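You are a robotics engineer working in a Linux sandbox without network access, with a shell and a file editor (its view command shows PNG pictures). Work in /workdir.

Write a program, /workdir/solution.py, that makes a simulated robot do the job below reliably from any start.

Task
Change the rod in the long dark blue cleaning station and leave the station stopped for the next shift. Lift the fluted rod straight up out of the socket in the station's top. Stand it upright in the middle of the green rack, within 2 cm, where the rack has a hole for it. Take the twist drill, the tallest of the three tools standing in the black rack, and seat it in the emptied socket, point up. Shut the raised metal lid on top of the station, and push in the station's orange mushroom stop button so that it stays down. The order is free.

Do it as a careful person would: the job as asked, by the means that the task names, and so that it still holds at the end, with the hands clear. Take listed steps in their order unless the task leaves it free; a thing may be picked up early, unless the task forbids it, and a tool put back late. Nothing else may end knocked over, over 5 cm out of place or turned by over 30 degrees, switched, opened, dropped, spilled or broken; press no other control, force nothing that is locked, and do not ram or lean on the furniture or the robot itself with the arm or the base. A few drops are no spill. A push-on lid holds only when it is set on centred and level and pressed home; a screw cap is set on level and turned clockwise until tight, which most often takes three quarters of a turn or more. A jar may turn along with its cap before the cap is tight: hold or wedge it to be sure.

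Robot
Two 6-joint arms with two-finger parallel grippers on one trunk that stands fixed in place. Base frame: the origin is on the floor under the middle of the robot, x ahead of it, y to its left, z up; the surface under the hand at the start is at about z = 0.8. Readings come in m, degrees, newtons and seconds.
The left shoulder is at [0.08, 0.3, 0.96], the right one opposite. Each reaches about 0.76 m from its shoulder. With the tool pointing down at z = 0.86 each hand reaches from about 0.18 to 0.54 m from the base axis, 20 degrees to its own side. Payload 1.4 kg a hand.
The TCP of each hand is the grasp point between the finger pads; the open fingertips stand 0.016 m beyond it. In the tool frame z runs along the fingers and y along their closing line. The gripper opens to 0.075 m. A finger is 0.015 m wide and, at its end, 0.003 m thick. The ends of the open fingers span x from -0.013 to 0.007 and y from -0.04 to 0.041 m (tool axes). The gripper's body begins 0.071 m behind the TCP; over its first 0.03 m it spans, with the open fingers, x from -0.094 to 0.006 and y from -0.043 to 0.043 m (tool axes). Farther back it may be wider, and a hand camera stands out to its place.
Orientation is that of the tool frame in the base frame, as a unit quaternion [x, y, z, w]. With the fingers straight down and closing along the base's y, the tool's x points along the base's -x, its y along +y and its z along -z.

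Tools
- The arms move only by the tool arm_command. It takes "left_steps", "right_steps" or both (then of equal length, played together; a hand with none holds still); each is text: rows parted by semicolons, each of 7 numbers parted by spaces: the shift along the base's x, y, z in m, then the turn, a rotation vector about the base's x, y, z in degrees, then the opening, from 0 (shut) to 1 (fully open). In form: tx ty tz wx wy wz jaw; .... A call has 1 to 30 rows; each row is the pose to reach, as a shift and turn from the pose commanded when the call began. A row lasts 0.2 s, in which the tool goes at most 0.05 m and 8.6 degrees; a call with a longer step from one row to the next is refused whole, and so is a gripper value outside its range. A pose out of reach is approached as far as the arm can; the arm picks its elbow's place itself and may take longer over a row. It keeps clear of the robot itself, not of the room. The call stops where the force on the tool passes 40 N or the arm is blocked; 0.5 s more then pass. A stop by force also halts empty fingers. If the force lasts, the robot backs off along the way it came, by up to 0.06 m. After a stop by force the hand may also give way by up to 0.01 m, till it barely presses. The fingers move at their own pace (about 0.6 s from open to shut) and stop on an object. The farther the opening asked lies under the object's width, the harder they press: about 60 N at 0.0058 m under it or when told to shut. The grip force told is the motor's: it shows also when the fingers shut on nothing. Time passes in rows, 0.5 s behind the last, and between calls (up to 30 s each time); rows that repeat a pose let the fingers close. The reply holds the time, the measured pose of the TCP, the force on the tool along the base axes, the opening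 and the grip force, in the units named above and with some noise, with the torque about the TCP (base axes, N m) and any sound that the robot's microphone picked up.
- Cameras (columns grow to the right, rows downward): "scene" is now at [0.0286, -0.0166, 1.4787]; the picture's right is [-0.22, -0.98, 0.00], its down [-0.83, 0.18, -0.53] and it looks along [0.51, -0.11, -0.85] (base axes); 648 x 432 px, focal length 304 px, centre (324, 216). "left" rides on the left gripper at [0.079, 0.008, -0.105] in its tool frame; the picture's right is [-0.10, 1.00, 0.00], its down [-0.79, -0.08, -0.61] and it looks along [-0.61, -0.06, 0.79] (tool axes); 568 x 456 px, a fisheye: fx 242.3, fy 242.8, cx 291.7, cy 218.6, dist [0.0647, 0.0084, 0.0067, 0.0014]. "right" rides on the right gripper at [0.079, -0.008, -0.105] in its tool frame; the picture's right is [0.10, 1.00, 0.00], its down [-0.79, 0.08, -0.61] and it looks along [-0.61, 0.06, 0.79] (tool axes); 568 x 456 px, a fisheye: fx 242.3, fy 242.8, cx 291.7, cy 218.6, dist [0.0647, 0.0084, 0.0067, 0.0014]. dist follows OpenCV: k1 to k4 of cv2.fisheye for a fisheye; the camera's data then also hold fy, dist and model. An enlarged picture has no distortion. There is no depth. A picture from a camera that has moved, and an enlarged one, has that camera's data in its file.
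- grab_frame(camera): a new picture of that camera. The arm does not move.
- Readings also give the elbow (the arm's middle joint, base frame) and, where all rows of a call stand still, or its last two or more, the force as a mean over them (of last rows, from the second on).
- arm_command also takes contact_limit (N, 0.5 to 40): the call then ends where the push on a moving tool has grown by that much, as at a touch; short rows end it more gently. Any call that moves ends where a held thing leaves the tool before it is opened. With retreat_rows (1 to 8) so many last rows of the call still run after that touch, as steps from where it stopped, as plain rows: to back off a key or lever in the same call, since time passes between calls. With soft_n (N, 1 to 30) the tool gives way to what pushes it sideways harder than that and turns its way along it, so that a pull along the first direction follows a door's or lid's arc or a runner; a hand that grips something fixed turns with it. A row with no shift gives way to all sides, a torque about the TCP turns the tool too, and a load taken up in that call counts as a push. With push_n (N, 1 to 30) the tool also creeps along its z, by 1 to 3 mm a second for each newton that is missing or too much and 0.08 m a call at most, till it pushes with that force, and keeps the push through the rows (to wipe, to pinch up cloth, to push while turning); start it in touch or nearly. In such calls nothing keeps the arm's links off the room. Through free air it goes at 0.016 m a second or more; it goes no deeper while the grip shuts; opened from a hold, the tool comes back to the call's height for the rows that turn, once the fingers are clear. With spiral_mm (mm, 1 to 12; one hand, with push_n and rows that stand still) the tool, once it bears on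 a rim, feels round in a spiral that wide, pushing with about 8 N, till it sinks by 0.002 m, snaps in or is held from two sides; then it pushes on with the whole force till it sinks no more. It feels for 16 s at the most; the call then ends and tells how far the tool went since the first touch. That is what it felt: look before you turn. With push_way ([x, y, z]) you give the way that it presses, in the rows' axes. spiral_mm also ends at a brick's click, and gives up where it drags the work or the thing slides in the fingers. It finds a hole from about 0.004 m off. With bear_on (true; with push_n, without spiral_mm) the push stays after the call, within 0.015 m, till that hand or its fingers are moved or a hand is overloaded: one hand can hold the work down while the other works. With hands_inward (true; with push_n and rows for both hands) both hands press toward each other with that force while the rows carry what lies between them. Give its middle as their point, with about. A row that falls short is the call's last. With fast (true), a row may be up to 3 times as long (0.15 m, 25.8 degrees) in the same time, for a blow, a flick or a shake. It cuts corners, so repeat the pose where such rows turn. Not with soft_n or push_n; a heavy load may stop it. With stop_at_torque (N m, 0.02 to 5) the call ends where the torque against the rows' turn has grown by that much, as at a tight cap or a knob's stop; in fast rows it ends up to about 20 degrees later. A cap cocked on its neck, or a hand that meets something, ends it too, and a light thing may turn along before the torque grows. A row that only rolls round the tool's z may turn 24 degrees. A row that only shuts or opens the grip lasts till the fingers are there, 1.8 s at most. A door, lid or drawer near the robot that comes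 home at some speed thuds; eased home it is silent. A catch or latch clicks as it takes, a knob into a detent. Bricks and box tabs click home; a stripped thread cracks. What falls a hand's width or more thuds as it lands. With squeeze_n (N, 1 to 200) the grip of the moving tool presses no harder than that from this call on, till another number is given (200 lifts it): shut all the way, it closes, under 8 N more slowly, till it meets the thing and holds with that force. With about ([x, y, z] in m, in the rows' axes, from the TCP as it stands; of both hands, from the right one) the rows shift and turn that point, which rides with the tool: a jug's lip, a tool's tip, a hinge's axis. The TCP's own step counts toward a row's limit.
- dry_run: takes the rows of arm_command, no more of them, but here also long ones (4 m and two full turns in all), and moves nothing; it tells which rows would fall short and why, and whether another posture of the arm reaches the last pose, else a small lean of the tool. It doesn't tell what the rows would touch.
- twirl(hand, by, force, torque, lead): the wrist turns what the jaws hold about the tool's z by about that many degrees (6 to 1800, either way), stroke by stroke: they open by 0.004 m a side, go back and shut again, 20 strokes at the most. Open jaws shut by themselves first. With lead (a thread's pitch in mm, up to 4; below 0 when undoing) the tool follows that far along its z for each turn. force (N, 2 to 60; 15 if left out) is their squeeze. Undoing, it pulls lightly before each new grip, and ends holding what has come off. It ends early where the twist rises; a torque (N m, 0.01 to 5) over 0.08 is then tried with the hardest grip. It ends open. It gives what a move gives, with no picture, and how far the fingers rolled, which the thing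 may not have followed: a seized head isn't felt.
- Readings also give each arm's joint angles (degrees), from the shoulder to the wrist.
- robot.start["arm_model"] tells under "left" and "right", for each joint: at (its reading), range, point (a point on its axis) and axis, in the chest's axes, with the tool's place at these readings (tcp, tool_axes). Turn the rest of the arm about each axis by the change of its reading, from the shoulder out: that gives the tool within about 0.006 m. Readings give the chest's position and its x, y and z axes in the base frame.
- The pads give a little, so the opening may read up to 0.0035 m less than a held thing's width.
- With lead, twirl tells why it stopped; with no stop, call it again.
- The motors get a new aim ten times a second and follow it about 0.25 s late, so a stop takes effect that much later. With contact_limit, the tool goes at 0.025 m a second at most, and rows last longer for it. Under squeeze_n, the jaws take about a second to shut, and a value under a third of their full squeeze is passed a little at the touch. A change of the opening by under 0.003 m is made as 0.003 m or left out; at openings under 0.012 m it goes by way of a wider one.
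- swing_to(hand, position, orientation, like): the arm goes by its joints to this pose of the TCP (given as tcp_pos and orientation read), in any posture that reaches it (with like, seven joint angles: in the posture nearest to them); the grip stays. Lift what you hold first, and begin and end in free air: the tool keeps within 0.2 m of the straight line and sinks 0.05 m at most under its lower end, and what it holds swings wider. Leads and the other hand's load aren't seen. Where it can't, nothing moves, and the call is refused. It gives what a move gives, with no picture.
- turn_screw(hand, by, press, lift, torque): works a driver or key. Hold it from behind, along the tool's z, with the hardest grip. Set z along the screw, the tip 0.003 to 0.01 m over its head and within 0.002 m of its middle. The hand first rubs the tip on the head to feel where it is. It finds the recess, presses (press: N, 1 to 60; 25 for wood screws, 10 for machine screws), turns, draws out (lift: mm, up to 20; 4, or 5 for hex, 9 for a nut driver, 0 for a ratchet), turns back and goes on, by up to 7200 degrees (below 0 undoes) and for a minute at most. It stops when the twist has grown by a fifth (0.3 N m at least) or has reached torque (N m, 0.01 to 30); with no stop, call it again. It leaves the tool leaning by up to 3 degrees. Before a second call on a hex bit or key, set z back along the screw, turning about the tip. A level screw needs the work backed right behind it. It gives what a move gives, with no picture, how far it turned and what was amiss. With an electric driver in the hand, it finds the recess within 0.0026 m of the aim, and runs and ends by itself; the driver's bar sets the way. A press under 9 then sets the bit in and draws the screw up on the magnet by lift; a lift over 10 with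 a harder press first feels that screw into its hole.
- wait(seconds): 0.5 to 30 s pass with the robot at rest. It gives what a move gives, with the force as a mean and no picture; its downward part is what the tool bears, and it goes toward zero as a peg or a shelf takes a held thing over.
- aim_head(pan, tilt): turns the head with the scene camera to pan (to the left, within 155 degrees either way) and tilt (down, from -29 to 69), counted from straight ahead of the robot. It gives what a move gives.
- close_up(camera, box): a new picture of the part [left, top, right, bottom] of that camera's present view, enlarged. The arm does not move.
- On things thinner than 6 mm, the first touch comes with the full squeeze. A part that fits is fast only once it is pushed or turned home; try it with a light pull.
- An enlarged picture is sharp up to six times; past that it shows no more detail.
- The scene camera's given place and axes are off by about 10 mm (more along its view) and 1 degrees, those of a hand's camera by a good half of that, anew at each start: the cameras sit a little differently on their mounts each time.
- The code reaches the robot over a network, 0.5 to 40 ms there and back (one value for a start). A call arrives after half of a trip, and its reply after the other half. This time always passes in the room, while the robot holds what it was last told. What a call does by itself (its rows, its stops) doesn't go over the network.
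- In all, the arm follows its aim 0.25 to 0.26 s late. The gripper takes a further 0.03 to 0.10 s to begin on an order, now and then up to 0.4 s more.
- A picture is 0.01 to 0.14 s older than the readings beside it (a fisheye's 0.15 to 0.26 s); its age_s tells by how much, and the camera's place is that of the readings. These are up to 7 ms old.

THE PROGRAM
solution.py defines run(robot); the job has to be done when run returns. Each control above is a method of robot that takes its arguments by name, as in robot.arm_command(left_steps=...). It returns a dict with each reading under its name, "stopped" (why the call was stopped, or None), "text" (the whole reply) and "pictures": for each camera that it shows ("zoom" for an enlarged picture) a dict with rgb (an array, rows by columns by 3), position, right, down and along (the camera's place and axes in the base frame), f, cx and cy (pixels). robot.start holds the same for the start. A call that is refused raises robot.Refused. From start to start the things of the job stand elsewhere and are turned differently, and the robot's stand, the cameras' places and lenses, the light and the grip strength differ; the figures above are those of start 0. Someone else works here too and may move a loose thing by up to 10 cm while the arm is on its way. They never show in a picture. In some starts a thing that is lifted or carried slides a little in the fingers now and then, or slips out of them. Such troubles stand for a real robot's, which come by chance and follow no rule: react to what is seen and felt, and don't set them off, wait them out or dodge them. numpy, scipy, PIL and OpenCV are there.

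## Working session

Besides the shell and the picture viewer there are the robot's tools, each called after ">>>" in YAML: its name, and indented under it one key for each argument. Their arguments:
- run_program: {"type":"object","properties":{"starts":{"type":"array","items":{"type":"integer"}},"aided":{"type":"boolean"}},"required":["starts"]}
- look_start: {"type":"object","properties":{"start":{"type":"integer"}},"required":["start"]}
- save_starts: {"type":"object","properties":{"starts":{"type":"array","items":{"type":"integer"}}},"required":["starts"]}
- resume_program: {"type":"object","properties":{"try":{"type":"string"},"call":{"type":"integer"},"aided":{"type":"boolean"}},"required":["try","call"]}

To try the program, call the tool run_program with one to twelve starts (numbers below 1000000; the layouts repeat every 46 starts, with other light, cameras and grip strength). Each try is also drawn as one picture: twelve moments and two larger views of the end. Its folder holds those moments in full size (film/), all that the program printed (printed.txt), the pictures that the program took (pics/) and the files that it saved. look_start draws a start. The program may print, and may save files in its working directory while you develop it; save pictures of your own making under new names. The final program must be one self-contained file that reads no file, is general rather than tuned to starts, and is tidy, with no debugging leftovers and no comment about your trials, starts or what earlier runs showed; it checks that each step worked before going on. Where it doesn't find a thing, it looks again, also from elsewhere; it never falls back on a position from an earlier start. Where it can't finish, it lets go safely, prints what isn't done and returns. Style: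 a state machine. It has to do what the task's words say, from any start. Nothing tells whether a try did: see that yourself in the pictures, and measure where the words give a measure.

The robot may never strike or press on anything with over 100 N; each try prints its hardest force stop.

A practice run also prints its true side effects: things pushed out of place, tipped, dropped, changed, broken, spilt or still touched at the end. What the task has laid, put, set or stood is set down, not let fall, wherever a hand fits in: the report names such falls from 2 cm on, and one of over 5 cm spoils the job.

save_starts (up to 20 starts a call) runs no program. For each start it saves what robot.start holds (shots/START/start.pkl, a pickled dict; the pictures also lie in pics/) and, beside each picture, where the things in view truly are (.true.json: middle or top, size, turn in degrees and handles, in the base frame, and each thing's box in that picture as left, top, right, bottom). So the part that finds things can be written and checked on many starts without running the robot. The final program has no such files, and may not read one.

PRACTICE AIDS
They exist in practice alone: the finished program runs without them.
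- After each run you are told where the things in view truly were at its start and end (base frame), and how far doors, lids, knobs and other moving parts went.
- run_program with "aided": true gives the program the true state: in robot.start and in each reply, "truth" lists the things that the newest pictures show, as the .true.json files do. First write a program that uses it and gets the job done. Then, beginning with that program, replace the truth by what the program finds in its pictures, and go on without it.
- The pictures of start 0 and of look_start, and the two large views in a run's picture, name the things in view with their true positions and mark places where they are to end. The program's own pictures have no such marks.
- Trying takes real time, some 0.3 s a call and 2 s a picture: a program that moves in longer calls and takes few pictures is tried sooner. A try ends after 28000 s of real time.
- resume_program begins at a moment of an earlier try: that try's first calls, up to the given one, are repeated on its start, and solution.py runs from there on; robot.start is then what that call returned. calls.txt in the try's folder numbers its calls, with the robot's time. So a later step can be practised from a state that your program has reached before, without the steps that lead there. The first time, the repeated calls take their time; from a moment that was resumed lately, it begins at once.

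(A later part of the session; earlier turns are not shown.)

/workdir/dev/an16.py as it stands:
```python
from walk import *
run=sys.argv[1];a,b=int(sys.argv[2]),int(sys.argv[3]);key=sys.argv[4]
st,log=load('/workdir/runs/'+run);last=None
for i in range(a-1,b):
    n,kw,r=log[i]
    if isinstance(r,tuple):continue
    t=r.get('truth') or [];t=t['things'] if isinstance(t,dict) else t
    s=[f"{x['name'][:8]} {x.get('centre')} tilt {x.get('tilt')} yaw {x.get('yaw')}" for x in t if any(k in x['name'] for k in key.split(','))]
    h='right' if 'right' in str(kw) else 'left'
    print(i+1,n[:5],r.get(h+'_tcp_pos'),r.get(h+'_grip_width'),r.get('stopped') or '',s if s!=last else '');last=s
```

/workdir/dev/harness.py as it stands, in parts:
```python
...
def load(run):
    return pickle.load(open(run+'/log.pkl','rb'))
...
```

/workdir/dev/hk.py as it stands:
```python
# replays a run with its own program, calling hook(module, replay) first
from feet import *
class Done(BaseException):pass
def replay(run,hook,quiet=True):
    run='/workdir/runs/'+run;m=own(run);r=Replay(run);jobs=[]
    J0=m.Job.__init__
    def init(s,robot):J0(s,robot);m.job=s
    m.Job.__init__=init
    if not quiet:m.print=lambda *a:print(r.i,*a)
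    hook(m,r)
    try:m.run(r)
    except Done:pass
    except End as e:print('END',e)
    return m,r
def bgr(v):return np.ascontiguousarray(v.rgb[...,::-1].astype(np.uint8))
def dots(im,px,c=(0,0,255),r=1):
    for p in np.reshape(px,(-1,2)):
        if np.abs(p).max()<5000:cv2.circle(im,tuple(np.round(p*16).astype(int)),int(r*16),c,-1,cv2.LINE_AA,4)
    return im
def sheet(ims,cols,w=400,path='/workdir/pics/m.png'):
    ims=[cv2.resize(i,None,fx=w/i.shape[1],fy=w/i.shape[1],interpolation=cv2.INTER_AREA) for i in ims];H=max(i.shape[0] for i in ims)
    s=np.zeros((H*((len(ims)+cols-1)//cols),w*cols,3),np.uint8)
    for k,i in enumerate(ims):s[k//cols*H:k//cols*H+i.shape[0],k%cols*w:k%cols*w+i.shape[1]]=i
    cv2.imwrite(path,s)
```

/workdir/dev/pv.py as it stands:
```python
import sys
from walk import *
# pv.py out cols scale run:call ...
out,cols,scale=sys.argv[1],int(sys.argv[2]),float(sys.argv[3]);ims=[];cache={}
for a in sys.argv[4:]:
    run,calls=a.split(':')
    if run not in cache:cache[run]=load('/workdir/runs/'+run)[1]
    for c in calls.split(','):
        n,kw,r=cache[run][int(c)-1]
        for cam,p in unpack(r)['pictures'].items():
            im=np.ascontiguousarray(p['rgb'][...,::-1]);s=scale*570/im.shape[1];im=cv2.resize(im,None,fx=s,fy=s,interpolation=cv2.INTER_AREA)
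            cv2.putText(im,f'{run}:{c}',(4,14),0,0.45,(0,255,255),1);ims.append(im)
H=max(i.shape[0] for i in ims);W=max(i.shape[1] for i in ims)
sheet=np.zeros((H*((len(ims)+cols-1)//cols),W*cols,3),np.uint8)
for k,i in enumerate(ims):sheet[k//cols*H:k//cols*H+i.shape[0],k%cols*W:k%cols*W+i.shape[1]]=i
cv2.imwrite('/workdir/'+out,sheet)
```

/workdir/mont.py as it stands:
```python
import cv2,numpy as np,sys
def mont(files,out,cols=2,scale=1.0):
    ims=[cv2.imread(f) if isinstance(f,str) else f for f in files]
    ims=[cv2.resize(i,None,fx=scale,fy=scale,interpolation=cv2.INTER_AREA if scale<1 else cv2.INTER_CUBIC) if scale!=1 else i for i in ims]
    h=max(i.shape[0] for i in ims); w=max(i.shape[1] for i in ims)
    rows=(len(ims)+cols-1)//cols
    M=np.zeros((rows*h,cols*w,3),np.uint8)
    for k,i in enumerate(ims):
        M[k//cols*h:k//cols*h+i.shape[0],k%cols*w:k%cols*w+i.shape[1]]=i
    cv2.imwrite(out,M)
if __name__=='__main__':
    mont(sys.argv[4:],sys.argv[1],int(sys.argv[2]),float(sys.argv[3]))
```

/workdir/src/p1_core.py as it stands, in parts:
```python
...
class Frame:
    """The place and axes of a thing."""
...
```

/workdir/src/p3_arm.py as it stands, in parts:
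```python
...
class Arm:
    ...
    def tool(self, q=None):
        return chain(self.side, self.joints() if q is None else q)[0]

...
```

>>> run_program:
  starts: [248,249,250,251,252,253,254,255,256,257,258,259]
  aided: true

```text
start 248: the program ran to its end; ended at 335 s after 229 calls; force stops 0; side effects: none; picture: runs/046_start248/film.png
truly, at the start (base frame, m): fluted ball-nose rod middle [0.742, 0.061, 0.906], turned 0.0 degrees; finished rod rack middle [0.29, 0.156, 0.817], turned -167.0 degrees; carbide drill middle [0.382, -0.119, 0.852], turned 141.0 degrees; station rod socket top [0.742, 0.061, 0.856], turned 0.0 degrees; demagnetiser lid middle [0.764, 0.01, 0.946], turned to 105.0 degrees (shut 0.0, open 105.0); station emergency stop middle [0.696, -0.337, 0.899], slid to 0.0 (shut 0.0, open 0.006); thick end mill middle [0.467, 0.348, 0.81], turned -90.0 degrees; red rod tray middle [0.467, 0.36, 0.808], turned 0.0 degrees; green rod tray middle [0.467, 0.22, 0.808], turned 0.0 degrees; grey rod tray middle [0.535, -0.32, 0.808], turned 0.0 degrees; carbide rod blank middle [0.535, -0.358, 0.809], turned -90.0 degrees; short end mill middle [0.42, -0.119, 0.844], turned -125.0 degrees; short end mill middle [0.244, 0.184, 0.844], turned -167.0 degrees; incoming rod rack middle [0.382, -0.1, 0.817], turned 0.0 degrees; short end mill middle [0.344, -0.081, 0.844], turned 47.0 degrees
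truly, at the end (base frame, m): fluted ball-nose rod middle [0.29, 0.156, 0.858], turned -84.0 degrees; finished rod rack middle [0.29, 0.156, 0.817], turned -167.0 degrees; carbide drill middle [0.742, 0.061, 0.901], turned -111.0 degrees; station rod socket top [0.742, 0.061, 0.856], turned 0.0 degrees; demagnetiser lid middle [0.764, -0.073, 0.874], turned to -0.0 degrees (shut 0.0, open 105.0); station emergency stop middle [0.696, -0.337, 0.893], slid to 0.006 (shut 0.0, open 0.006)
truly, parts that move: demagnetiser lid turns from 0 (shut) to 105 (open) degrees: 105 at the start, -0 to 105 on the way, -0 at the end; station emergency stop slides from 0 (shut) to 6 (open) mm: 0 at the start, 0 to 6 on the way, 6 at the end; blow button slides from 0 (shut) to 4 (open) mm: -0 at the start, -0 to -0 on the way, -0 at the end; station power selector turns from 0 (shut) to 60 (open) degrees: 60 at the start, 60 to 60 on the way, 60 at the end; gauge lifting lever slides from 0 (shut) to 22 (open) mm: -0 at the start, -0 to -0 on the way, -0 at the end; stop button slides from 0 (shut) to 4 (open) mm: -0 at the start, -0 to -0 on the way, -0 at the end; demag button slides from 0 (shut) to 4 (open) mm: -0 at the start, -0 to -0 on the way, -0 at the end; reset button slides from 0 (shut) to 4 (open) mm: -0 at the start, -0 to -0 on the way, -0 at the end

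start 249: the program ran to its end; ended at 309 s after 210 calls; force stops 0; side effects: none; picture: runs/046_start249/film.png
truly, at the start (base frame, m): fluted ball-nose rod middle [0.742, 0.161, 0.906], turned 0.0 degrees; finished rod rack middle [0.368, 0.171, 0.817], turned 151.0 degrees; carbide drill middle [0.45, -0.054, 0.852], turned 141.0 degrees; station rod socket top [0.742, 0.161, 0.856], turned 0.0 degrees; demagnetiser lid middle [0.764, 0.11, 0.946], turned to 105.0 degrees (shut 0.0, open 105.0); station emergency stop middle [0.696, -0.237, 0.899], slid to 0.0 (shut 0.0, open 0.006); short end mill middle [0.353, 0.223, 0.844], turned 151.0 degrees; green rod tray middle [0.535, 0.285, 0.808], turned 0.0 degrees; carbide rod blank middle [0.535, -0.258, 0.809], turned -90.0 degrees; grey rod tray middle [0.535, -0.22, 0.808], turned 0.0 degrees; thick end mill middle [0.535, 0.413, 0.81], turned -90.0 degrees; red rod tray middle [0.535, 0.425, 0.808], turned 0.0 degrees; short end mill middle [0.488, -0.054, 0.844], turned -125.0 degrees; incoming rod rack middle [0.45, -0.035, 0.817], turned 0.0 degrees; short end mill middle [0.412, -0.016, 0.844], turned 47.0 degrees
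truly, at the end (base frame, m): fluted ball-nose rod middle [0.376, 0.169, 0.858], turned 5.0 degrees; finished rod rack middle [0.376, 0.168, 0.817], turned 151.0 degrees; carbide drill middle [0.742, 0.161, 0.901], turned 97.0 degrees; station rod socket top [0.742, 0.161, 0.856], turned 0.0 degrees; demagnetiser lid middle [0.764, 0.027, 0.874], turned to -0.0 degrees (shut 0.0, open 105.0); station emergency stop middle [0.696, -0.237, 0.893], slid to 0.006 (shut 0.0, open 0.006)
truly, parts that move: demagnetiser lid turns from 0 (shut) to 105 (open) degrees: 105 at the start, -0 to 105 on the way, -0 at the end; station emergency stop slides from 0 (shut) to 6 (open) mm: 0 at the start, 0 to 6 on the way, 6 at the end; station power selector turns from 0 (shut) to 60 (open) degrees: 60 at the start, 60 to 60 on the way, 60 at the end; gauge lifting lever slides from 0 (shut) to 22 (open) mm: -0 at the start, -0 to -0 on the way, -0 at the end; blow button slides from 0 (shut) to 4 (open) mm: -0 at the start, -0 to -0 on the way, -0 at the end; stop button slides from 0 (shut) to 4 (open) mm: -0 at the start, -0 to -0 on the way, -0 at the end; demag button slides from 0 (shut) to 4 (open) mm: -0 at the start, -0 to -0 on the way, -0 at the end; reset button slides from 0 (shut) to 4 (open) mm: -0 at the start, -0 to -0 on the way, -0 at the end

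start 250: the program ran to its end; ended at 302 s after 219 calls; force stops 0; side effects: none; picture: runs/046_start250/film.png
truly, at the start (base frame, m): fluted ball-nose rod middle [0.742, 0.361, 0.906], turned 0.0 degrees; finished rod rack middle [0.349, 0.541, 0.817], turned -39.0 degrees; carbide drill middle [0.45, 0.256, 0.852], turned 141.0 degrees; station rod socket top [0.742, 0.361, 0.856], turned 0.0 degrees; demagnetiser lid middle [0.764, 0.31, 0.946], turned to 105.0 degrees (shut 0.0, open 105.0); station emergency stop middle [0.696, -0.037, 0.899], slid to 0.0 (shut 0.0, open 0.006); short end mill middle [0.412, 0.294, 0.844], turned 47.0 degrees; incoming rod rack middle [0.45, 0.275, 0.817], turned 0.0 degrees; short end mill middle [0.488, 0.256, 0.844], turned -125.0 degrees; short end mill middle [0.355, 0.488, 0.844], turned -39.0 degrees; tube cap middle [0.5, -0.565, 0.901], turned 0.0 degrees; packing tube middle [0.5, -0.565, 0.85], turned 0.0 degrees; carbide rod blank middle [0.535, -0.058, 0.809], turned -90.0 degrees; tube cap middle [0.55, -0.565, 0.901], turned 0.0 degrees; packing tube middle [0.55, -0.565, 0.85], turned 0.0 degrees; tube stand middle [0.55, -0.565, 0.82], turned 0.0 degrees
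truly, at the end (base frame, m): fluted ball-nose rod middle [0.348, 0.541, 0.858], turned 22.0 degrees; finished rod rack middle [0.349, 0.541, 0.817], turned -39.0 degrees; carbide drill middle [0.742, 0.361, 0.901], turned 91.0 degrees; station rod socket top [0.742, 0.361, 0.856], turned 0.0 degrees; demagnetiser lid middle [0.764, 0.227, 0.874], turned to -0.0 degrees (shut 0.0, open 105.0); station emergency stop middle [0.696, -0.037, 0.893], slid to 0.006 (shut 0.0, open 0.006); short end mill middle [0.355, 0.488, 0.844], turned -39.0 degrees
truly, parts that move: demagnetiser lid turns from 0 (shut) to 105 (open) degrees: 105 at the start, -0 to 105 on the way, -0 at the end; station emergency stop slides from 0 (shut) to 6 (open) mm: 0 at the start, 0 to 6 on the way, 6 at the end; gauge lifting lever slides from 0 (shut) to 22 (open) mm: -0 at the start, -0 to -0 on the way, -0 at the end; station power selector turns from 0 (shut) to 60 (open) degrees: 60 at the start, 60 to 60 on the way, 60 at the end; blow button slides from 0 (shut) to 4 (open) mm: -0 at the start, -0 to -0 on the way, -0 at the end; stop button slides from 0 (shut) to 4 (open) mm: -0 at the start, -0 to -0 on the way, -0 at the end; demag button slides from 0 (shut) to 4 (open) mm: -0 at the start, -0 to -0 on the way, -0 at the end; reset button slides from 0 (shut) to 4 (open) mm: -0 at the start, -0 to -0 on the way, -0 at the end

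start 251: the program ran to its end; ended at 361 s after 256 calls; force stops 0; side effects: none; picture: runs/046_start251/film.png
truly, at the start (base frame, m): fluted ball-nose rod middle [0.742, 0.261, 0.906], turned 0.0 degrees; finished rod rack middle [0.455, 0.275, 0.817], turned -93.0 degrees; carbide drill middle [0.351, 0.081, 0.852], turned 141.0 degrees; station rod socket top [0.742, 0.261, 0.856], turned 0.0 degrees; demagnetiser lid middle [0.764, 0.21, 0.946], turned to 105.0 degrees (shut 0.0, open 105.0); station emergency stop middle [0.696, -0.137, 0.899], slid to 0.0 (shut 0.0, open 0.006); short end mill middle [0.415, 0.239, 0.844], turned -93.0 degrees; green rod tray middle [0.436, 0.42, 0.808], turned 0.0 degrees; short end mill middle [0.313, 0.119, 0.844], turned 47.0 degrees; carbide rod blank middle [0.535, -0.158, 0.809], turned -90.0 degrees; incoming rod rack middle [0.351, 0.1, 0.817], turned 0.0 degrees; short end mill middle [0.389, 0.081, 0.844], turned -125.0 degrees; grey rod tray middle [0.535, -0.12, 0.808], turned 0.0 degrees; thick end mill middle [0.436, 0.548, 0.81], turned -90.0 degrees; red rod tray middle [0.436, 0.56, 0.808], turned 0.0 degrees; packing tube middle [0.5, -0.665, 0.85], turned 0.0 degrees
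truly, at the end (base frame, m): fluted ball-nose rod middle [0.461, 0.275, 0.858], turned -4.0 degrees; finished rod rack middle [0.461, 0.275, 0.817], turned -93.0 degrees; carbide drill middle [0.742, 0.261, 0.901], turned 97.0 degrees; station rod socket top [0.742, 0.261, 0.856], turned 0.0 degrees; demagnetiser lid middle [0.764, 0.127, 0.874], turned to -0.0 degrees (shut 0.0, open 105.0); station emergency stop middle [0.696, -0.137, 0.893], slid to 0.006 (shut 0.0, open 0.006)
truly, parts that move: demagnetiser lid turns from 0 (shut) to 105 (open) degrees: 105 at the start, -0 to 105 on the way, -0 at the end; station emergency stop slides from 0 (shut) to 6 (open) mm: 0 at the start, 0 to 6 on the way, 6 at the end; gauge lifting lever slides from 0 (shut) to 22 (open) mm: -0 at the start, -0 to -0 on the way, -0 at the end; station power selector turns from 0 (shut) to 60 (open) degrees: 60 at the start, 60 to 60 on the way, 60 at the end; blow button slides from 0 (shut) to 4 (open) mm: -0 at the start, -0 to -0 on the way, -0 at the end; demag button slides from 0 (shut) to 4 (open) mm: -0 at the start, -0 to -0 on the way, -0 at the end; reset button slides from 0 (shut) to 4 (open) mm: -0 at the start, -0 to -0 on the way, -0 at the end; stop button slides from 0 (shut) to 4 (open) mm: -0 at the start, -0 to -0 on the way, -0 at the end
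take_piece: the socket was lost from view
take_piece: the socket was lost from view

start 252: the program ran to its end; ended at 292 s after 218 calls; force stops 0; side effects: none; picture: runs/046_start252/film.png
truly, at the start (base frame, m): fluted ball-nose rod middle [0.742, 0.461, 0.906], turned 0.0 degrees; finished rod rack middle [0.251, 0.564, 0.817], turned 44.0 degrees; carbide drill middle [0.327, 0.281, 0.852], turned 141.0 degrees; demagnetiser lid middle [0.764, 0.41, 0.946], turned to 105.0 degrees (shut 0.0, open 105.0); station emergency stop middle [0.696, 0.063, 0.899], slid to 0.0 (shut 0.0, open 0.006); short end mill middle [0.365, 0.281, 0.844], turned -125.0 degrees; incoming rod rack middle [0.327, 0.3, 0.817], turned 0.0 degrees; short end mill middle [0.289, 0.319, 0.844], turned 47.0 degrees; tube cap middle [0.5, -0.465, 0.901], turned 0.0 degrees; packing tube middle [0.5, -0.465, 0.85], turned 0.0 degrees; tube cap middle [0.55, -0.465, 0.901], turned 0.0 degrees; packing tube middle [0.55, -0.465, 0.85], turned 0.0 degrees; tube stand middle [0.55, -0.465, 0.82], turned 0.0 degrees; tube cap middle [0.6, -0.465, 0.901], turned 0.0 degrees; packing tube middle [0.6, -0.465, 0.85], turned 0.0 degrees; grey rod tray middle [0.535, 0.08, 0.808], turned 0.0 degrees
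truly, at the end (base frame, m): fluted ball-nose rod middle [0.25, 0.564, 0.858], turned 21.0 degrees; finished rod rack middle [0.251, 0.564, 0.817], turned 44.0 degrees; carbide drill middle [0.743, 0.461, 0.901], turned 119.0 degrees; station rod socket top [0.742, 0.461, 0.856], turned 0.0 degrees; demagnetiser lid middle [0.764, 0.327, 0.874], turned to -0.0 degrees (shut 0.0, open 105.0); station emergency stop middle [0.696, 0.063, 0.893], slid to 0.006 (shut 0.0, open 0.006); short end mill middle [0.305, 0.563, 0.844], turned 44.0 degrees
truly, parts that move: demagnetiser lid turns from 0 (shut) to 105 (open) degrees: 105 at the start, -0 to 105 on the way, -0 at the end; station emergency stop slides from 0 (shut) to 6 (open) mm: 0 at the start, 0 to 6 on the way, 6 at the end; gauge lifting lever slides from 0 (shut) to 22 (open) mm: -0 at the start, -0 to -0 on the way, -0 at the end; station power selector turns from 0 (shut) to 60 (open) degrees: 60 at the start, 60 to 60 on the way, 60 at the end; stop button slides from 0 (shut) to 4 (open) mm: -0 at the start, -0 to -0 on the way, -0 at the end; blow button slides from 0 (shut) to 4 (open) mm: -0 at the start, -0 to -0 on the way, -0 at the end; reset button slides from 0 (shut) to 4 (open) mm: -0 at the start, -0 to -0 on the way, -0 at the end; demag button slides from 0 (shut) to 4 (open) mm: -0 at the start, -0 to -0 on the way, -0 at the end
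press_button: the stop button did not stay down

start 253: the program ran to its end; ended at 324 s after 232 calls; force stops 0; side effects: none; picture: runs/046_start253/film.png
truly, at the start (base frame, m): fluted ball-nose rod middle [0.742, 0.211, 0.906], turned 0.0 degrees; finished rod rack middle [0.326, 0.225, 0.817], turned -104.0 degrees; carbide drill middle [0.287, 0.031, 0.852], turned 141.0 degrees; station rod socket top [0.742, 0.211, 0.856], turned 0.0 degrees; demagnetiser lid middle [0.764, 0.16, 0.946], turned to 105.0 degrees (shut 0.0, open 105.0); station emergency stop middle [0.696, -0.187, 0.899], slid to 0.0 (shut 0.0, open 0.006); green rod tray middle [0.372, 0.37, 0.808], turned 0.0 degrees; short end mill middle [0.28, 0.197, 0.844], turned -104.0 degrees; carbide rod blank middle [0.535, -0.208, 0.809], turned -90.0 degrees; grey rod tray middle [0.535, -0.17, 0.808], turned 0.0 degrees; thick end mill middle [0.372, 0.498, 0.81], turned -90.0 degrees; red rod tray middle [0.372, 0.51, 0.808], turned 0.0 degrees; short end mill middle [0.249, 0.069, 0.844], turned 47.0 degrees; incoming rod rack middle [0.287, 0.05, 0.817], turned 0.0 degrees; short end mill middle [0.325, 0.031, 0.844], turned -125.0 degrees; gauge lifting lever middle [0.675, -0.61, 0.876], slid to -0.0 (shut 0.0, open 0.022)
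truly, at the end (base frame, m): fluted ball-nose rod middle [0.326, 0.225, 0.858], turned -45.0 degrees; finished rod rack middle [0.326, 0.225, 0.817], turned -104.0 degrees; carbide drill middle [0.742, 0.211, 0.901], turned -172.0 degrees; station rod socket top [0.742, 0.211, 0.856], turned 0.0 degrees; demagnetiser lid middle [0.764, 0.077, 0.874], turned to -0.0 degrees (shut 0.0, open 105.0); station emergency stop middle [0.696, -0.187, 0.893], slid to 0.006 (shut 0.0, open 0.006); red rod tray middle [0.372, 0.51, 0.808], turned 0.0 degrees; thick end mill middle [0.372, 0.498, 0.81], turned -90.0 degrees
truly, parts that move: demagnetiser lid turns from 0 (shut) to 105 (open) degrees: 105 at the start, -0 to 105 on the way, -0 at the end; station emergency stop slides from 0 (shut) to 6 (open) mm: 0 at the start, 0 to 6 on the way, 6 at the end; gauge lifting lever slides from 0 (shut) to 22 (open) mm: -0 at the start, -0 to -0 on the way, -0 at the end; blow button slides from 0 (shut) to 4 (open) mm: -0 at the start, -0 to -0 on the way, -0 at the end; stop button slides from 0 (shut) to 4 (open) mm: -0 at the start, -0 to -0 on the way, -0 at the end; station power selector turns from 0 (shut) to 60 (open) degrees: 60 at the start, 60 to 60 on the way, 60 at the end; demag button slides from 0 (shut) to 4 (open) mm: -0 at the start, -0 to -0 on the way, -0 at the end; reset button slides from 0 (shut) to 4 (open) mm: -0 at the start, -0 to -0 on the way, -0 at the end

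start 254: the program ran to its end; ended at 293 s after 199 calls; force stops 0; side effects: none; picture: runs/046_start254/film.png
truly, at the start (base frame, m): fluted ball-nose rod middle [0.742, 0.211, 0.906], turned 0.0 degrees; finished rod rack middle [0.42, 0.292, 0.817], turned 90.0 degrees; carbide drill middle [0.45, 0.089, 0.852], turned 141.0 degrees; station rod socket top [0.742, 0.211, 0.856], turned 0.0 degrees; demagnetiser lid middle [0.764, 0.16, 0.946], turned to 105.0 degrees (shut 0.0, open 105.0); station emergency stop middle [0.696, -0.187, 0.899], slid to 0.0 (shut 0.0, open 0.006); short end mill middle [0.458, 0.33, 0.844], turned 90.0 degrees; short end mill middle [0.412, 0.127, 0.844], turned 47.0 degrees; carbide rod blank middle [0.535, -0.208, 0.809], turned -90.0 degrees; green rod tray middle [0.535, 0.428, 0.808], turned 0.0 degrees; grey rod tray middle [0.535, -0.17, 0.808], turned 0.0 degrees; incoming rod rack middle [0.45, 0.108, 0.817], turned 0.0 degrees; short end mill middle [0.488, 0.089, 0.844], turned -125.0 degrees; thick end mill middle [0.535, 0.556, 0.81], turned -90.0 degrees; red rod tray middle [0.535, 0.568, 0.808], turned 0.0 degrees; gauge lifting lever middle [0.675, -0.61, 0.876], slid to -0.0 (shut 0.0, open 0.022)
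truly, at the end (base frame, m): fluted ball-nose rod middle [0.419, 0.293, 0.858], turned 9.0 degrees; finished rod rack middle [0.42, 0.292, 0.817], turned 90.0 degrees; carbide drill middle [0.742, 0.211, 0.901], turned 102.0 degrees; station rod socket top [0.742, 0.211, 0.856], turned 0.0 degrees; demagnetiser lid middle [0.764, 0.077, 0.874], turned to -0.0 degrees (shut 0.0, open 105.0); station emergency stop middle [0.696, -0.187, 0.893], slid to 0.006 (shut 0.0, open 0.006)
truly, parts that move: demagnetiser lid turns from 0 (shut) to 105 (open) degrees: 105 at the start, -0 to 105 on the way, -0 at the end; station emergency stop slides from 0 (shut) to 6 (open) mm: 0 at the start, 0 to 6 on the way, 6 at the end; gauge lifting lever slides from 0 (shut) to 22 (open) mm: -0 at the start, -0 to -0 on the way, -0 at the end; stop button slides from 0 (shut) to 4 (open) mm: -0 at the start, -0 to -0 on the way, -0 at the end; station power selector turns from 0 (shut) to 60 (open) degrees: 60 at the start, 60 to 60 on the way, 60 at the end; blow button slides from 0 (shut) to 4 (open) mm: -0 at the start, -0 to -0 on the way, -0 at the end; demag button slides from 0 (shut) to 4 (open) mm: -0 at the start, -0 to -0 on the way, -0 at the end; reset button slides from 0 (shut) to 4 (open) mm: -0 at the start, -0 to -0 on the way, -0 at the end

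start 255: the program ran to its end; ended at 311 s after 222 calls; force stops 1, the hardest at 40 N; side effects: none; picture: runs/046_start255/film.png
truly, at the start (base frame, m): fluted ball-nose rod middle [0.792, 0.311, 0.906], turned 0.0 degrees; finished rod rack middle [0.461, 0.315, 0.817], turned 18.0 degrees; carbide drill middle [0.433, 0.131, 0.852], turned 141.0 degrees; station rod socket top [0.792, 0.311, 0.856], turned 0.0 degrees; demagnetiser lid middle [0.814, 0.26, 0.946], turned to 105.0 degrees (shut 0.0, open 105.0); station emergency stop middle [0.746, -0.087, 0.899], slid to 0.0 (shut 0.0, open 0.006); short end mill middle [0.509, 0.291, 0.844], turned 18.0 degrees; short end mill middle [0.395, 0.169, 0.844], turned 47.0 degrees; incoming rod rack middle [0.433, 0.15, 0.817], turned 0.0 degrees; short end mill middle [0.471, 0.131, 0.844], turned -125.0 degrees; green rod tray middle [0.518, 0.47, 0.808], turned 0.0 degrees; carbide rod blank middle [0.585, -0.108, 0.809], turned -90.0 degrees; grey rod tray middle [0.585, -0.07, 0.808], turned 0.0 degrees; thick end mill middle [0.518, 0.598, 0.81], turned -90.0 degrees; red rod tray middle [0.518, 0.61, 0.808], turned 0.0 degrees; tube cap middle [0.55, -0.615, 0.901], turned 0.0 degrees
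truly, at the end (base frame, m): fluted ball-nose rod middle [0.461, 0.315, 0.858], turned 1.0 degrees; finished rod rack middle [0.461, 0.315, 0.817], turned 18.0 degrees; carbide drill middle [0.793, 0.311, 0.901], turned 91.0 degrees; station rod socket top [0.792, 0.311, 0.856], turned 0.0 degrees; demagnetiser lid middle [0.814, 0.177, 0.874], turned to -0.0 degrees (shut 0.0, open 105.0); station emergency stop middle [0.746, -0.087, 0.893], slid to 0.006 (shut 0.0, open 0.006)
truly, parts that move: demagnetiser lid turns from 0 (shut) to 105 (open) degrees: 105 at the start, -0 to 105 on the way, -0 at the end; station emergency stop slides from 0 (shut) to 6 (open) mm: 0 at the start, 0 to 6 on the way, 6 at the end; gauge lifting lever slides from 0 (shut) to 22 (open) mm: -0 at the start, -0 to -0 on the way, -0 at the end; station power selector turns from 0 (shut) to 60 (open) degrees: 60 at the start, 60 to 60 on the way, 60 at the end; blow button slides from 0 (shut) to 4 (open) mm: -0 at the start, -0 to -0 on the way, -0 at the end; demag button slides from 0 (shut) to 4 (open) mm: -0 at the start, -0 to -0 on the way, -0 at the end; reset button slides from 0 (shut) to 4 (open) mm: -0 at the start, -0 to -0 on the way, -0 at the end

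start 256: the program ran to its end; ended at 289 s after 203 calls; force stops 0; side effects: none; picture: runs/046_start256/film.png
truly, at the start (base frame, m): fluted ball-nose rod middle [0.742, 0.211, 0.906], turned 0.0 degrees; finished rod rack middle [0.401, 0.252, 0.817], turned -72.0 degrees; carbide drill middle [0.45, 0.063, 0.852], turned 141.0 degrees; station rod socket top [0.742, 0.211, 0.856], turned 0.0 degrees; demagnetiser lid middle [0.764, 0.16, 0.946], turned to 105.0 degrees (shut 0.0, open 105.0); station emergency stop middle [0.696, -0.187, 0.899], slid to 0.0 (shut 0.0, open 0.006); short end mill middle [0.376, 0.204, 0.844], turned -72.0 degrees; carbide rod blank middle [0.535, -0.208, 0.809], turned -90.0 degrees; green rod tray middle [0.535, 0.402, 0.808], turned 0.0 degrees; short end mill middle [0.412, 0.101, 0.844], turned 47.0 degrees; grey rod tray middle [0.535, -0.17, 0.808], turned 0.0 degrees; incoming rod rack middle [0.45, 0.082, 0.817], turned 0.0 degrees; short end mill middle [0.488, 0.063, 0.844], turned -125.0 degrees; thick end mill middle [0.535, 0.53, 0.81], turned -90.0 degrees; red rod tray middle [0.535, 0.542, 0.808], turned 0.0 degrees; gauge lifting lever middle [0.675, -0.61, 0.876], slid to -0.0 (shut 0.0, open 0.022)
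truly, at the end (base frame, m): fluted ball-nose rod middle [0.4, 0.252, 0.858], turned 1.0 degrees; finished rod rack middle [0.401, 0.252, 0.817], turned -72.0 degrees; carbide drill middle [0.742, 0.211, 0.901], turned 98.0 degrees; station rod socket top [0.742, 0.211, 0.856], turned 0.0 degrees; demagnetiser lid middle [0.764, 0.077, 0.874], turned to -0.0 degrees (shut 0.0, open 105.0); station emergency stop middle [0.696, -0.187, 0.893], slid to 0.006 (shut 0.0, open 0.006)
truly, parts that move: demagnetiser lid turns from 0 (shut) to 105 (open) degrees: 105 at the start, -0 to 105 on the way, -0 at the end; station emergency stop slides from 0 (shut) to 6 (open) mm: 0 at the start, 0 to 6 on the way, 6 at the end; gauge lifting lever slides from 0 (shut) to 22 (open) mm: -0 at the start, -0 to -0 on the way, -0 at the end; station power selector turns from 0 (shut) to 60 (open) degrees: 60 at the start, 60 to 60 on the way, 60 at the end; blow button slides from 0 (shut) to 4 (open) mm: -0 at the start, -0 to -0 on the way, -0 at the end; stop button slides from 0 (shut) to 4 (open) mm: -0 at the start, -0 to -0 on the way, -0 at the end; demag button slides from 0 (shut) to 4 (open) mm: -0 at the start, -0 to -0 on the way, -0 at the end; reset button slides from 0 (shut) to 4 (open) mm: -0 at the start, -0 to -0 on the way, -0 at the end

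start 257: the program ran to its end; ended at 314 s after 223 calls; force stops 0; side effects: none; picture: runs/046_start257/film.png
truly, at the start (base frame, m): fluted ball-nose rod middle [0.742, 0.061, 0.906], turned 0.0 degrees; finished rod rack middle [0.29, 0.073, 0.817], turned -78.0 degrees; carbide drill middle [0.259, -0.119, 0.852], turned 141.0 degrees; station rod socket top [0.742, 0.061, 0.856], turned 0.0 degrees; demagnetiser lid middle [0.764, 0.01, 0.946], turned to 105.0 degrees (shut 0.0, open 105.0); station emergency stop middle [0.696, -0.337, 0.899], slid to 0.0 (shut 0.0, open 0.006); thick end mill middle [0.344, 0.348, 0.81], turned -90.0 degrees; red rod tray middle [0.344, 0.36, 0.808], turned 0.0 degrees; green rod tray middle [0.344, 0.22, 0.808], turned 0.0 degrees; grey rod tray middle [0.535, -0.32, 0.808], turned 0.0 degrees; carbide rod blank middle [0.535, -0.358, 0.809], turned -90.0 degrees; short end mill middle [0.297, -0.119, 0.844], turned -125.0 degrees; incoming rod rack middle [0.259, -0.1, 0.817], turned 0.0 degrees; short end mill middle [0.221, -0.081, 0.844], turned 47.0 degrees; short end mill middle [0.261, 0.028, 0.844], turned -78.0 degrees
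truly, at the end (base frame, m): fluted ball-nose rod middle [0.289, 0.073, 0.858], turned -46.0 degrees; finished rod rack middle [0.29, 0.073, 0.817], turned -78.0 degrees; carbide drill middle [0.743, 0.061, 0.901], turned -168.0 degrees; station rod socket top [0.742, 0.061, 0.856], turned 0.0 degrees; demagnetiser lid middle [0.764, -0.073, 0.874], turned to -0.0 degrees (shut 0.0, open 105.0); station emergency stop middle [0.696, -0.337, 0.893], slid to 0.006 (shut 0.0, open 0.006)
truly, parts that move: demagnetiser lid turns from 0 (shut) to 105 (open) degrees: 105 at the start, -0 to 105 on the way, -0 at the end; station emergency stop slides from 0 (shut) to 6 (open) mm: 0 at the start, 0 to 6 on the way, 6 at the end; station power selector turns from 0 (shut) to 60 (open) degrees: 60 at the start, 60 to 60 on the way, 60 at the end; gauge lifting lever slides from 0 (shut) to 22 (open) mm: -0 at the start, -0 to -0 on the way, -0 at the end; blow button slides from 0 (shut) to 4 (open) mm: -0 at the start, -0 to -0 on the way, -0 at the end; stop button slides from 0 (shut) to 4 (open) mm: -0 at the start, -0 to -0 on the way, -0 at the end; demag button slides from 0 (shut) to 4 (open) mm: -0 at the start, -0 to -0 on the way, -0 at the end; reset button slides from 0 (shut) to 4 (open) mm: -0 at the start, -0 to -0 on the way, -0 at the end

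start 258: the program ran to its end; ended at 272 s after 200 calls; force stops 0; side effects: none; picture: runs/046_start258/film.png
truly, at the start (base frame, m): fluted ball-nose rod middle [0.742, 0.461, 0.906], turned 0.0 degrees; finished rod rack middle [0.303, 0.499, 0.817], turned 22.0 degrees; carbide drill middle [0.406, 0.281, 0.852], turned 141.0 degrees; station rod socket top [0.742, 0.461, 0.856], turned 0.0 degrees; demagnetiser lid middle [0.764, 0.41, 0.946], turned to 105.0 degrees (shut 0.0, open 105.0); station emergency stop middle [0.696, 0.063, 0.899], slid to 0.0 (shut 0.0, open 0.006); tube cap middle [0.5, -0.465, 0.901], turned 0.0 degrees; packing tube middle [0.5, -0.465, 0.85], turned 0.0 degrees; short end mill middle [0.353, 0.478, 0.844], turned 22.0 degrees; tube stand middle [0.55, -0.465, 0.82], turned 0.0 degrees; packing tube middle [0.6, -0.465, 0.85], turned 0.0 degrees; gauge lifting lever middle [0.675, -0.36, 0.876], slid to -0.0 (shut 0.0, open 0.022); green rod tray middle [0.491, 0.62, 0.808], turned 0.0 degrees; thick end mill middle [0.491, 0.748, 0.81], turned -90.0 degrees; red rod tray middle [0.491, 0.76, 0.808], turned 0.0 degrees; bench thickness gauge middle [0.722, -0.36, 0.901], turned 0.0 degrees
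truly, at the end (base frame, m): fluted ball-nose rod middle [0.302, 0.499, 0.858], turned 49.0 degrees; finished rod rack middle [0.303, 0.499, 0.817], turned 22.0 degrees; carbide drill middle [0.742, 0.461, 0.901], turned 116.0 degrees; station rod socket top [0.742, 0.461, 0.856], turned 0.0 degrees; demagnetiser lid middle [0.764, 0.327, 0.874], turned to -0.0 degrees (shut 0.0, open 105.0); station emergency stop middle [0.696, 0.063, 0.893], slid to 0.006 (shut 0.0, open 0.006); short end mill middle [0.353, 0.478, 0.844], turned 22.0 degrees
truly, parts that move: demagnetiser lid turns from 0 (shut) to 105 (open) degrees: 105 at the start, -0 to 105 on the way, -0 at the end; station emergency stop slides from 0 (shut) to 6 (open) mm: 0 at the start, 0 to 6 on the way, 6 at the end; gauge lifting lever slides from 0 (shut) to 22 (open) mm: -0 at the start, -0 to -0 on the way, -0 at the end; station power selector turns from 0 (shut) to 60 (open) degrees: 60 at the start, 60 to 60 on the way, 60 at the end; stop button slides from 0 (shut) to 4 (open) mm: -0 at the start, -0 to -0 on the way, -0 at the end; blow button slides from 0 (shut) to 4 (open) mm: -0 at the start, -0 to -0 on the way, -0 at the end; reset button slides from 0 (shut) to 4 (open) mm: -0 at the start, -0 to -0 on the way, -0 at the end; demag button slides from 0 (shut) to 4 (open) mm: -0 at the start, -0 to -0 on the way, -0 at the end

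start 259: the program ran to its end; ended at 329 s after 224 calls; force stops 1, the hardest at 40 N; side effects: none; picture: runs/046_start259/film.png
truly, at the start (base frame, m): fluted ball-nose rod middle [0.792, 0.311, 0.906], turned 0.0 degrees; finished rod rack middle [0.285, 0.329, 0.817], turned 85.0 degrees; carbide drill middle [0.336, 0.131, 0.852], turned 141.0 degrees; station rod socket top [0.792, 0.311, 0.856], turned 0.0 degrees; demagnetiser lid middle [0.814, 0.26, 0.946], turned to 105.0 degrees (shut 0.0, open 105.0); station emergency stop middle [0.746, -0.087, 0.899], slid to 0.0 (shut 0.0, open 0.006); short end mill middle [0.326, 0.364, 0.844], turned 85.0 degrees; short end mill middle [0.298, 0.169, 0.844], turned 47.0 degrees; short end mill middle [0.374, 0.131, 0.844], turned -125.0 degrees; incoming rod rack middle [0.336, 0.15, 0.817], turned 0.0 degrees; green rod tray middle [0.421, 0.47, 0.808], turned 0.0 degrees; carbide rod blank middle [0.585, -0.108, 0.809], turned -90.0 degrees; grey rod tray middle [0.585, -0.07, 0.808], turned 0.0 degrees; thick end mill middle [0.421, 0.598, 0.81], turned -90.0 degrees; red rod tray middle [0.421, 0.61, 0.808], turned 0.0 degrees; tube cap middle [0.55, -0.615, 0.901], turned 0.0 degrees
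truly, at the end (base frame, m): fluted ball-nose rod middle [0.285, 0.329, 0.858], turned -49.0 degrees; finished rod rack middle [0.285, 0.329, 0.817], turned 85.0 degrees; carbide drill middle [0.792, 0.311, 0.901], turned 104.0 degrees; station rod socket top [0.792, 0.311, 0.856], turned 0.0 degrees; demagnetiser lid middle [0.814, 0.177, 0.874], turned to -0.0 degrees (shut 0.0, open 105.0); station emergency stop middle [0.746, -0.087, 0.893], slid to 0.006 (shut 0.0, open 0.006); short end mill middle [0.326, 0.364, 0.844], turned 85.0 degrees
truly, parts that move: demagnetiser lid turns from 0 (shut) to 105 (open) degrees: 105 at the start, -0 to 105 on the way, -0 at the end; station emergency stop slides from 0 (shut) to 6 (open) mm: 0 at the start, 0 to 6 on the way, 6 at the end; gauge lifting lever slides from 0 (shut) to 22 (open) mm: -0 at the start, -0 to -0 on the way, -0 at the end; station power selector turns from 0 (shut) to 60 (open) degrees: 60 at the start, 60 to 60 on the way, 60 at the end; blow button slides from 0 (shut) to 4 (open) mm: -0 at the start, -0 to -0 on the way, -0 at the end; stop button slides from 0 (shut) to 4 (open) mm: -0 at the start, -0 to -0 on the way, -0 at the end; demag button slides from 0 (shut) to 4 (open) mm: -0 at the start, -0 to -0 on the way, -0 at the end; reset button slides from 0 (shut) to 4 (open) mm: -0 at the start, -0 to -0 on the way, -0 at the end
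```

```bash
cd /workdir/dev; awk '$1>=68 && $1<=125' ../runs/046_start251/dbg.txt | grep -E "round|state|lost|plan|pick|stands|foot at" | sed 's/DBG //; s/round 0.01255//' | cut -c1-70 | tr '\n' ';'; echo; awk '$1>=30 && $1<=66' ../runs/046_start252/dbg.txt | grep -E "cap|force|press"; grep -n "lost" ../runs/046_start251/dbg.txt
```

```text
70 state next_part;70 state choose_rod;81 state take_piece;82 plan [3.1 4.  7.6 7.4 7.5 6.  7.4 6.  7.2 5.8 7.  5.5] 0;88  0.12 [1.6 1.5 6.8];88  0.15 [46.7 -4.9 -4. ];88  0.83 [10.8 -0.1 11. ];88 plan [-1.5 -0.6  2.9  4.   6.4  6.   7.4  6.   7.2  5.8  7.   5.5] ;92  0.04 [0.9 4.6 6.7];92  0.08 [ 0.1 -9.8  9.2];92  0.06 [ -0.7 -20.5  24.2];92 take_piece: the socket was lost from view;93 state find_piece;96  0.88 [-5.2 -0.1  2.8];96  0.21 [ 21.6   3.2 -17.5];96  0.25 [ 11.   -3.8 -10.7];97  0.86 [ 3.8  0.1 -0.8];98  0.85 [-0.3  0.   0.1];98 foot at 0 [-1.6 -0.1  0. ];99 stands [0.99 0.98] 0.83;99 state take_piece;100 plan [3.9 4.8 7.7 7.4 7.5 6.  7.4 6.  7.2 5.8 7.  5.5] 0;105  0.11 [ 0.4 -4.8  7.3];105  0.83 [11.3  1.1 10. ];105 plan [-1.8 -0.9  2.6  3.7  6.2  6.   7.4  6.   7.2  5.8  7.   5.5];110  0.04 [ 1.5 -3.3  5.4];110  0.08 [20.8  4.9  2.8];110  0.1 [  6.2 -16.6  10.9];110 take_piece: the socket was lost from view;111 state find_piece;114  0.86 [-4.8  0.7  3.3];114  0.21 [ 16.9  -0.7 -17.6];114  0.17 [ 15.1  -5.2 -14.8];115  0.86 [ 3.1 -0.1 -0.5];116  0.86 [-0.  -0.  -0.2];116 foot at 0 [-1.6 -0.1  0. ];117 stands [0.99 0.9 ] 0.68;117 state take_piece;118 plan [3.9 4.7 7.7 7.4 7.5 6.  7.4 6.  7.2 5.8 7.  5.5] 0;122  0.86 [7.6 3.6 0.2];122 plan [-0.6  0.3  3.9  4.9  7.4  6.   7.4  6.   7.2  5.8  7.   5.5];
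30 DBG state press_button
39 DBG cap before 0.03160000000000005 30
42 DBG force 6 [] [ 0.0073 -0.0025  0.0382]
45 DBG cap after 0.03160000000000005
46 press_button: the stop button did not stay down
46 DBG state press_button
54 DBG cap before 0.03160000000000005 30
56 DBG force 7 ['heard: click'] [-0.0005 -0.0016  0.0242]
59 DBG cap after 0.025600000000000036
45:92 take_piece: the socket was lost from view
62:110 take_piece: the socket was lost from view
```

```bash
cd /workdir/dev; python3 pv.py pics/m.png 5 0.5 046_start251:88,92,105,110,122,126,127; python3 an16.py 046_start251 82 93 zzz | cut -c1-80; python3 - <<'EOF'
from walk import *
log=load('/workdir/runs/046_start251')[1]
for i in range(83,93):
    n,kw,r=log[i-1]
    if n=='arm_command':print(i,r['left_joint angles'],r['left_ft_force'])
log=load('/workdir/runs/046_start252')[1]
for i in range(40,44):
    n,kw,r=log[i-1]
    print(i,n,r.get('stopped'),r.get('left_ft_force'),r.get('left_tcp_pos'))
EOF
```

```text
82 arm_c [-0.0155, 0.5816, 0.9915] 0.04  []
83 arm_c [0.3165, 0.2861, 1.011] 0.04  
84 arm_c [0.75, 0.2621, 0.979] 0.04  
85 arm_c [0.7448, 0.263, 0.9334] 0.04  
86 arm_c [0.7544, 0.2619, 0.9644] 0.04  
87 arm_c [0.7481, 0.2633, 0.9561] 0.04  
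88 close None None  
89 arm_c [0.763, 0.2606, 0.983] 0.04  
90 arm_c [0.7645, 0.2621, 0.9534] 0.04  
91 arm_c [0.7721, 0.2605, 0.9645] 0.04  
92 close None None  
93 arm_c [0.7651, 0.2608, 0.9854] 0.04  
83 [3.4, -20.1, 0.0, 115.9, 55.2, 90.2, -0.9] [1.8, 1.1, 1.6]
84 [3.2, 60.0, 0.0, 35.4, 22.1, 89.9, -0.4] [0.9, 0.0, 2.3]
85 [3.2, 62.0, 0.0, 38.6, 21.4, 90.1, -1.0] [-4.3, 0.4, 0.0]
86 [3.3, 62.6, 0.0, 33.2, 22.3, 90.3, -0.6] [15.1, -0.5, 1.2]
87 [3.1, 59.6, 0.0, 40.4, 18.7, 90.0, -0.8] [-6.8, 0.1, -2.7]
89 [3.3, 61.6, 0.0, 34.2, 18.0, 90.3, -0.8] [7.4, -0.7, 3.2]
90 [3.1, 61.6, 0.0, 40.9, 11.7, 89.9, -0.9] [-13.1, 0.4, -3.0]
91 [3.3, 63.3, 0.0, 36.4, 12.6, 90.4, -1.1] [5.3, 0.0, 0.3]
40 arm_command None [0.4, -0.1, 3.1] [0.6937, 0.0659, 0.9154]
41 arm_command None [2.9, -1.6, 8.1] [0.6939, 0.0665, 0.9133]
42 arm_command stopped in row 4 (left hand): the arm was blocked (hand on something outside); the commanded pose is now the measured one [1.2, 0.2, -1.0] [0.6981, 0.0646, 0.9196]
43 arm_command None [0.3, 0.1, -0.9] [0.6963, 0.0654, 0.9175]
```

View /workdir/pics/m.png

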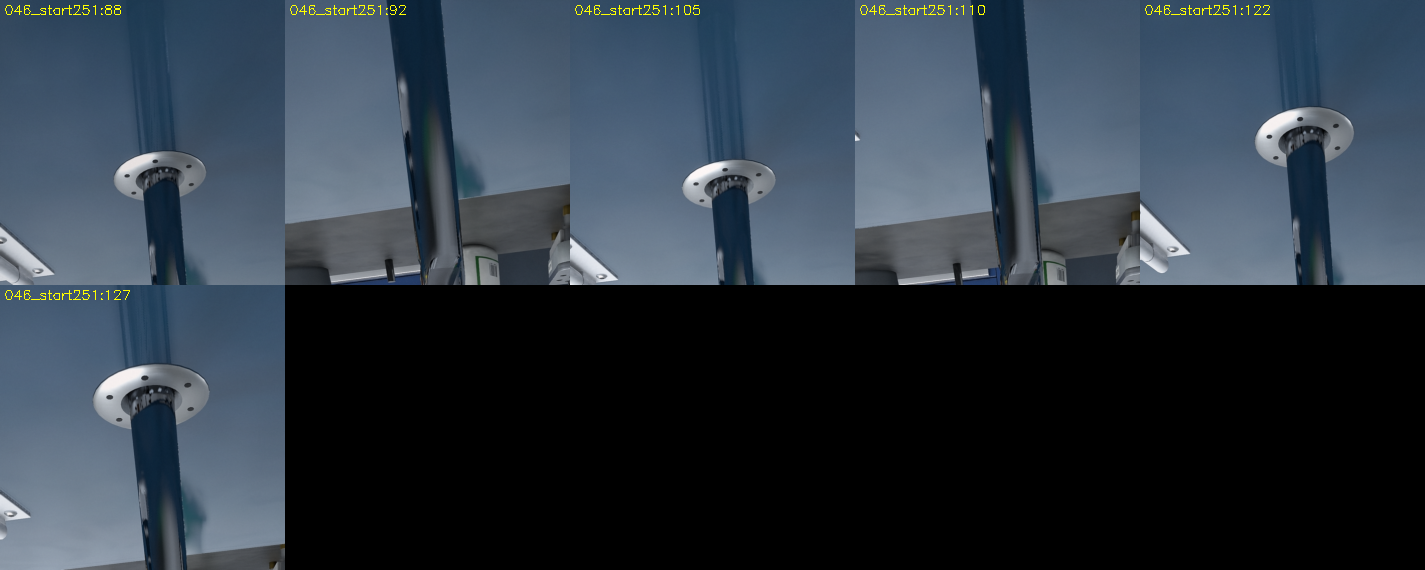

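```bash
cd /workdir/dev; cat > d8.py <<'EOF'
from hk import *
import glob
def hook(m,r):
    L=m.Arm.look
    def look(s,points=None,least=95):
        v=L(s,points,least);exp=(s.tool()*m.Frame(s.mount)*s.lens.camera).origin
        d=1000*(v.camera.origin-exp)
        if np.linalg.norm(d)>float(sys.argv[2]):print(r.i,np.round(d,1),sys._getframe(1).f_code.co_name,sys._getframe(2).f_code.co_name)
        if r.i>int(sys.argv[3]):raise Done
        return v
    m.Arm.look=look
replay(sys.argv[1],hook)
EOF
python3 d8.py 046_start251 0.5 130; python3 - <<'EOF'
from walk import *
log=load('/workdir/runs/046_start251')[1]
for i in (85,86,87,90,91):
    n,kw,r=log[i-1];rows=[[float(x) for x in t.split()] for t in kw['left_steps'].split(';')]
    print(i,r['clock'],[(round(1000*x[0]),round(1000*x[2]),round(x[4],1)) for x in rows])
EOF
```

```text
5 [-1.4 -0.1  1.2] find_camera begin
7 [-1.2 -0.4  1.3] find_camera begin
14 [ 1.4 -0.9 -0.7] find_camera begin
16 [ 2.  -0.8 -0.6] find_camera begin
36 [ 0.7 -0.2 -1. ] sight_station press_button
37 [ 0.7 -0.2 -1. ] sight_station press_button
39 [ 0.9  0.1 -1. ] press_button step
45 [ 0.9 -0.2 -1. ] press_button step
53 [ 0.4 -0.1  0.5] sight_rack inspect
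54 [ 0.4 -0.1  0.5] sight_rack inspect
57 [-0.1 -0.9  0.5] sight_rack inspect
58 [-0.1 -0.9  0.5] sight_rack inspect
62 [-0.2 -0.1  0.9] sight_station sight
63 [-0.2 -0.1  0.9] sight_station sight
88 [-0.4 -0.4  0.7] track take
92 [-0.3 -0.1  0.9] track take
96 [-0.2 -0.1  1. ] sight_station sight
97 [-0.2 -0.1  1. ] sight_station sight
98 [-0.2 -0.1  1. ] track locate
99 [-0.2 -0.1  1.1] stands_at locate
105 [-0.3 -0.1  1.2] track take
110 [-0.6  0.1  1.1] track take
114 [-0.2 -0.1  0.8] sight_station sight
115 [-0.2 -0.1  0.9] sight_station sight
116 [-0.2 -0.1  0.9] track locate
117 [-0.2 -0.1  0.9] stands_at locate
122 [-0.5 -0.2  1.1] track take
127 [-0.5  0.2  1.2] track take
130 [-0.6 -0.2  1.2] track take
140 [-0.1 -0.6  0.4] sight_rack sight
85 140.3 [(-2, -21, 1.9), (-2, -35, 2.8), (-2, -35, 2.8)]
86 141.6 [(5, 25, -2.7), (8, 49, -5.5), (8, 49, -5.5)]
87 142.6 [(-6, -20, 2.1), (-6, -20, 2.1)]
90 147.2 [(1, -17, 0.4), (4, -28, 0.1), (4, -28, 0.1)]
91 148.2 [(4, 12, -1.0), (4, 12, -1.0)]
```

```bash
cd /workdir; for r in runs/0[34]*_start*/dbg.txt; do n=$(echo $r | cut -c6-8); [ $((10#$n)) -ge 33 ] && grep -h "DBG force" $r | awk '{printf "%s%s ", $4, ($5=="[]"?"-":"")} END{print ""}'; done | sort | uniq -c | sort -rn; echo; for n in 036 037 038 039 044 045 046; do cat runs/${n}_start*/printed.txt; done | sed 's/stopped in row.*hand)//; s/\[.*\]//' | cut -c1-90 | sort | uniq -c | sort -rn; ls -d runs/03[6-9]* runs/04[456]* | wc -l
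```

```text
     71 6 
     19 8 
      6 4 
      5 6- 7 
      3 10 
      1 

     16 seek_piece: the rod was not found on the bench
     16 fetch_piece: the fingers missed the drill
      4 fetch_piece: the rod was not made out where it lies
      3 take_piece: the socket was lost from view
      3 take_piece: the left arm was stopped: : the held thing left the tool; the commanded pose i
      3 take_piece: the left arm cannot reach 
      3 set_piece: the rod does not go down in the green rack
      2 set_piece: the socket was lost from view
      2 set_piece: the socket is out of reach with this grasp
      2 set_piece: the left arm was stopped: : the held thing left the tool; the commanded pose is
      2 press_button: the stop button did not stay down
      2 Not done: the drill is not in the socket.
      1 set_piece: the hole of the green rack was not found
      1 fetch_piece: the left arm was stopped: : the held thing left the tool; the commanded pose 
      1 Not done: the rod is not in the green rack.
60
```

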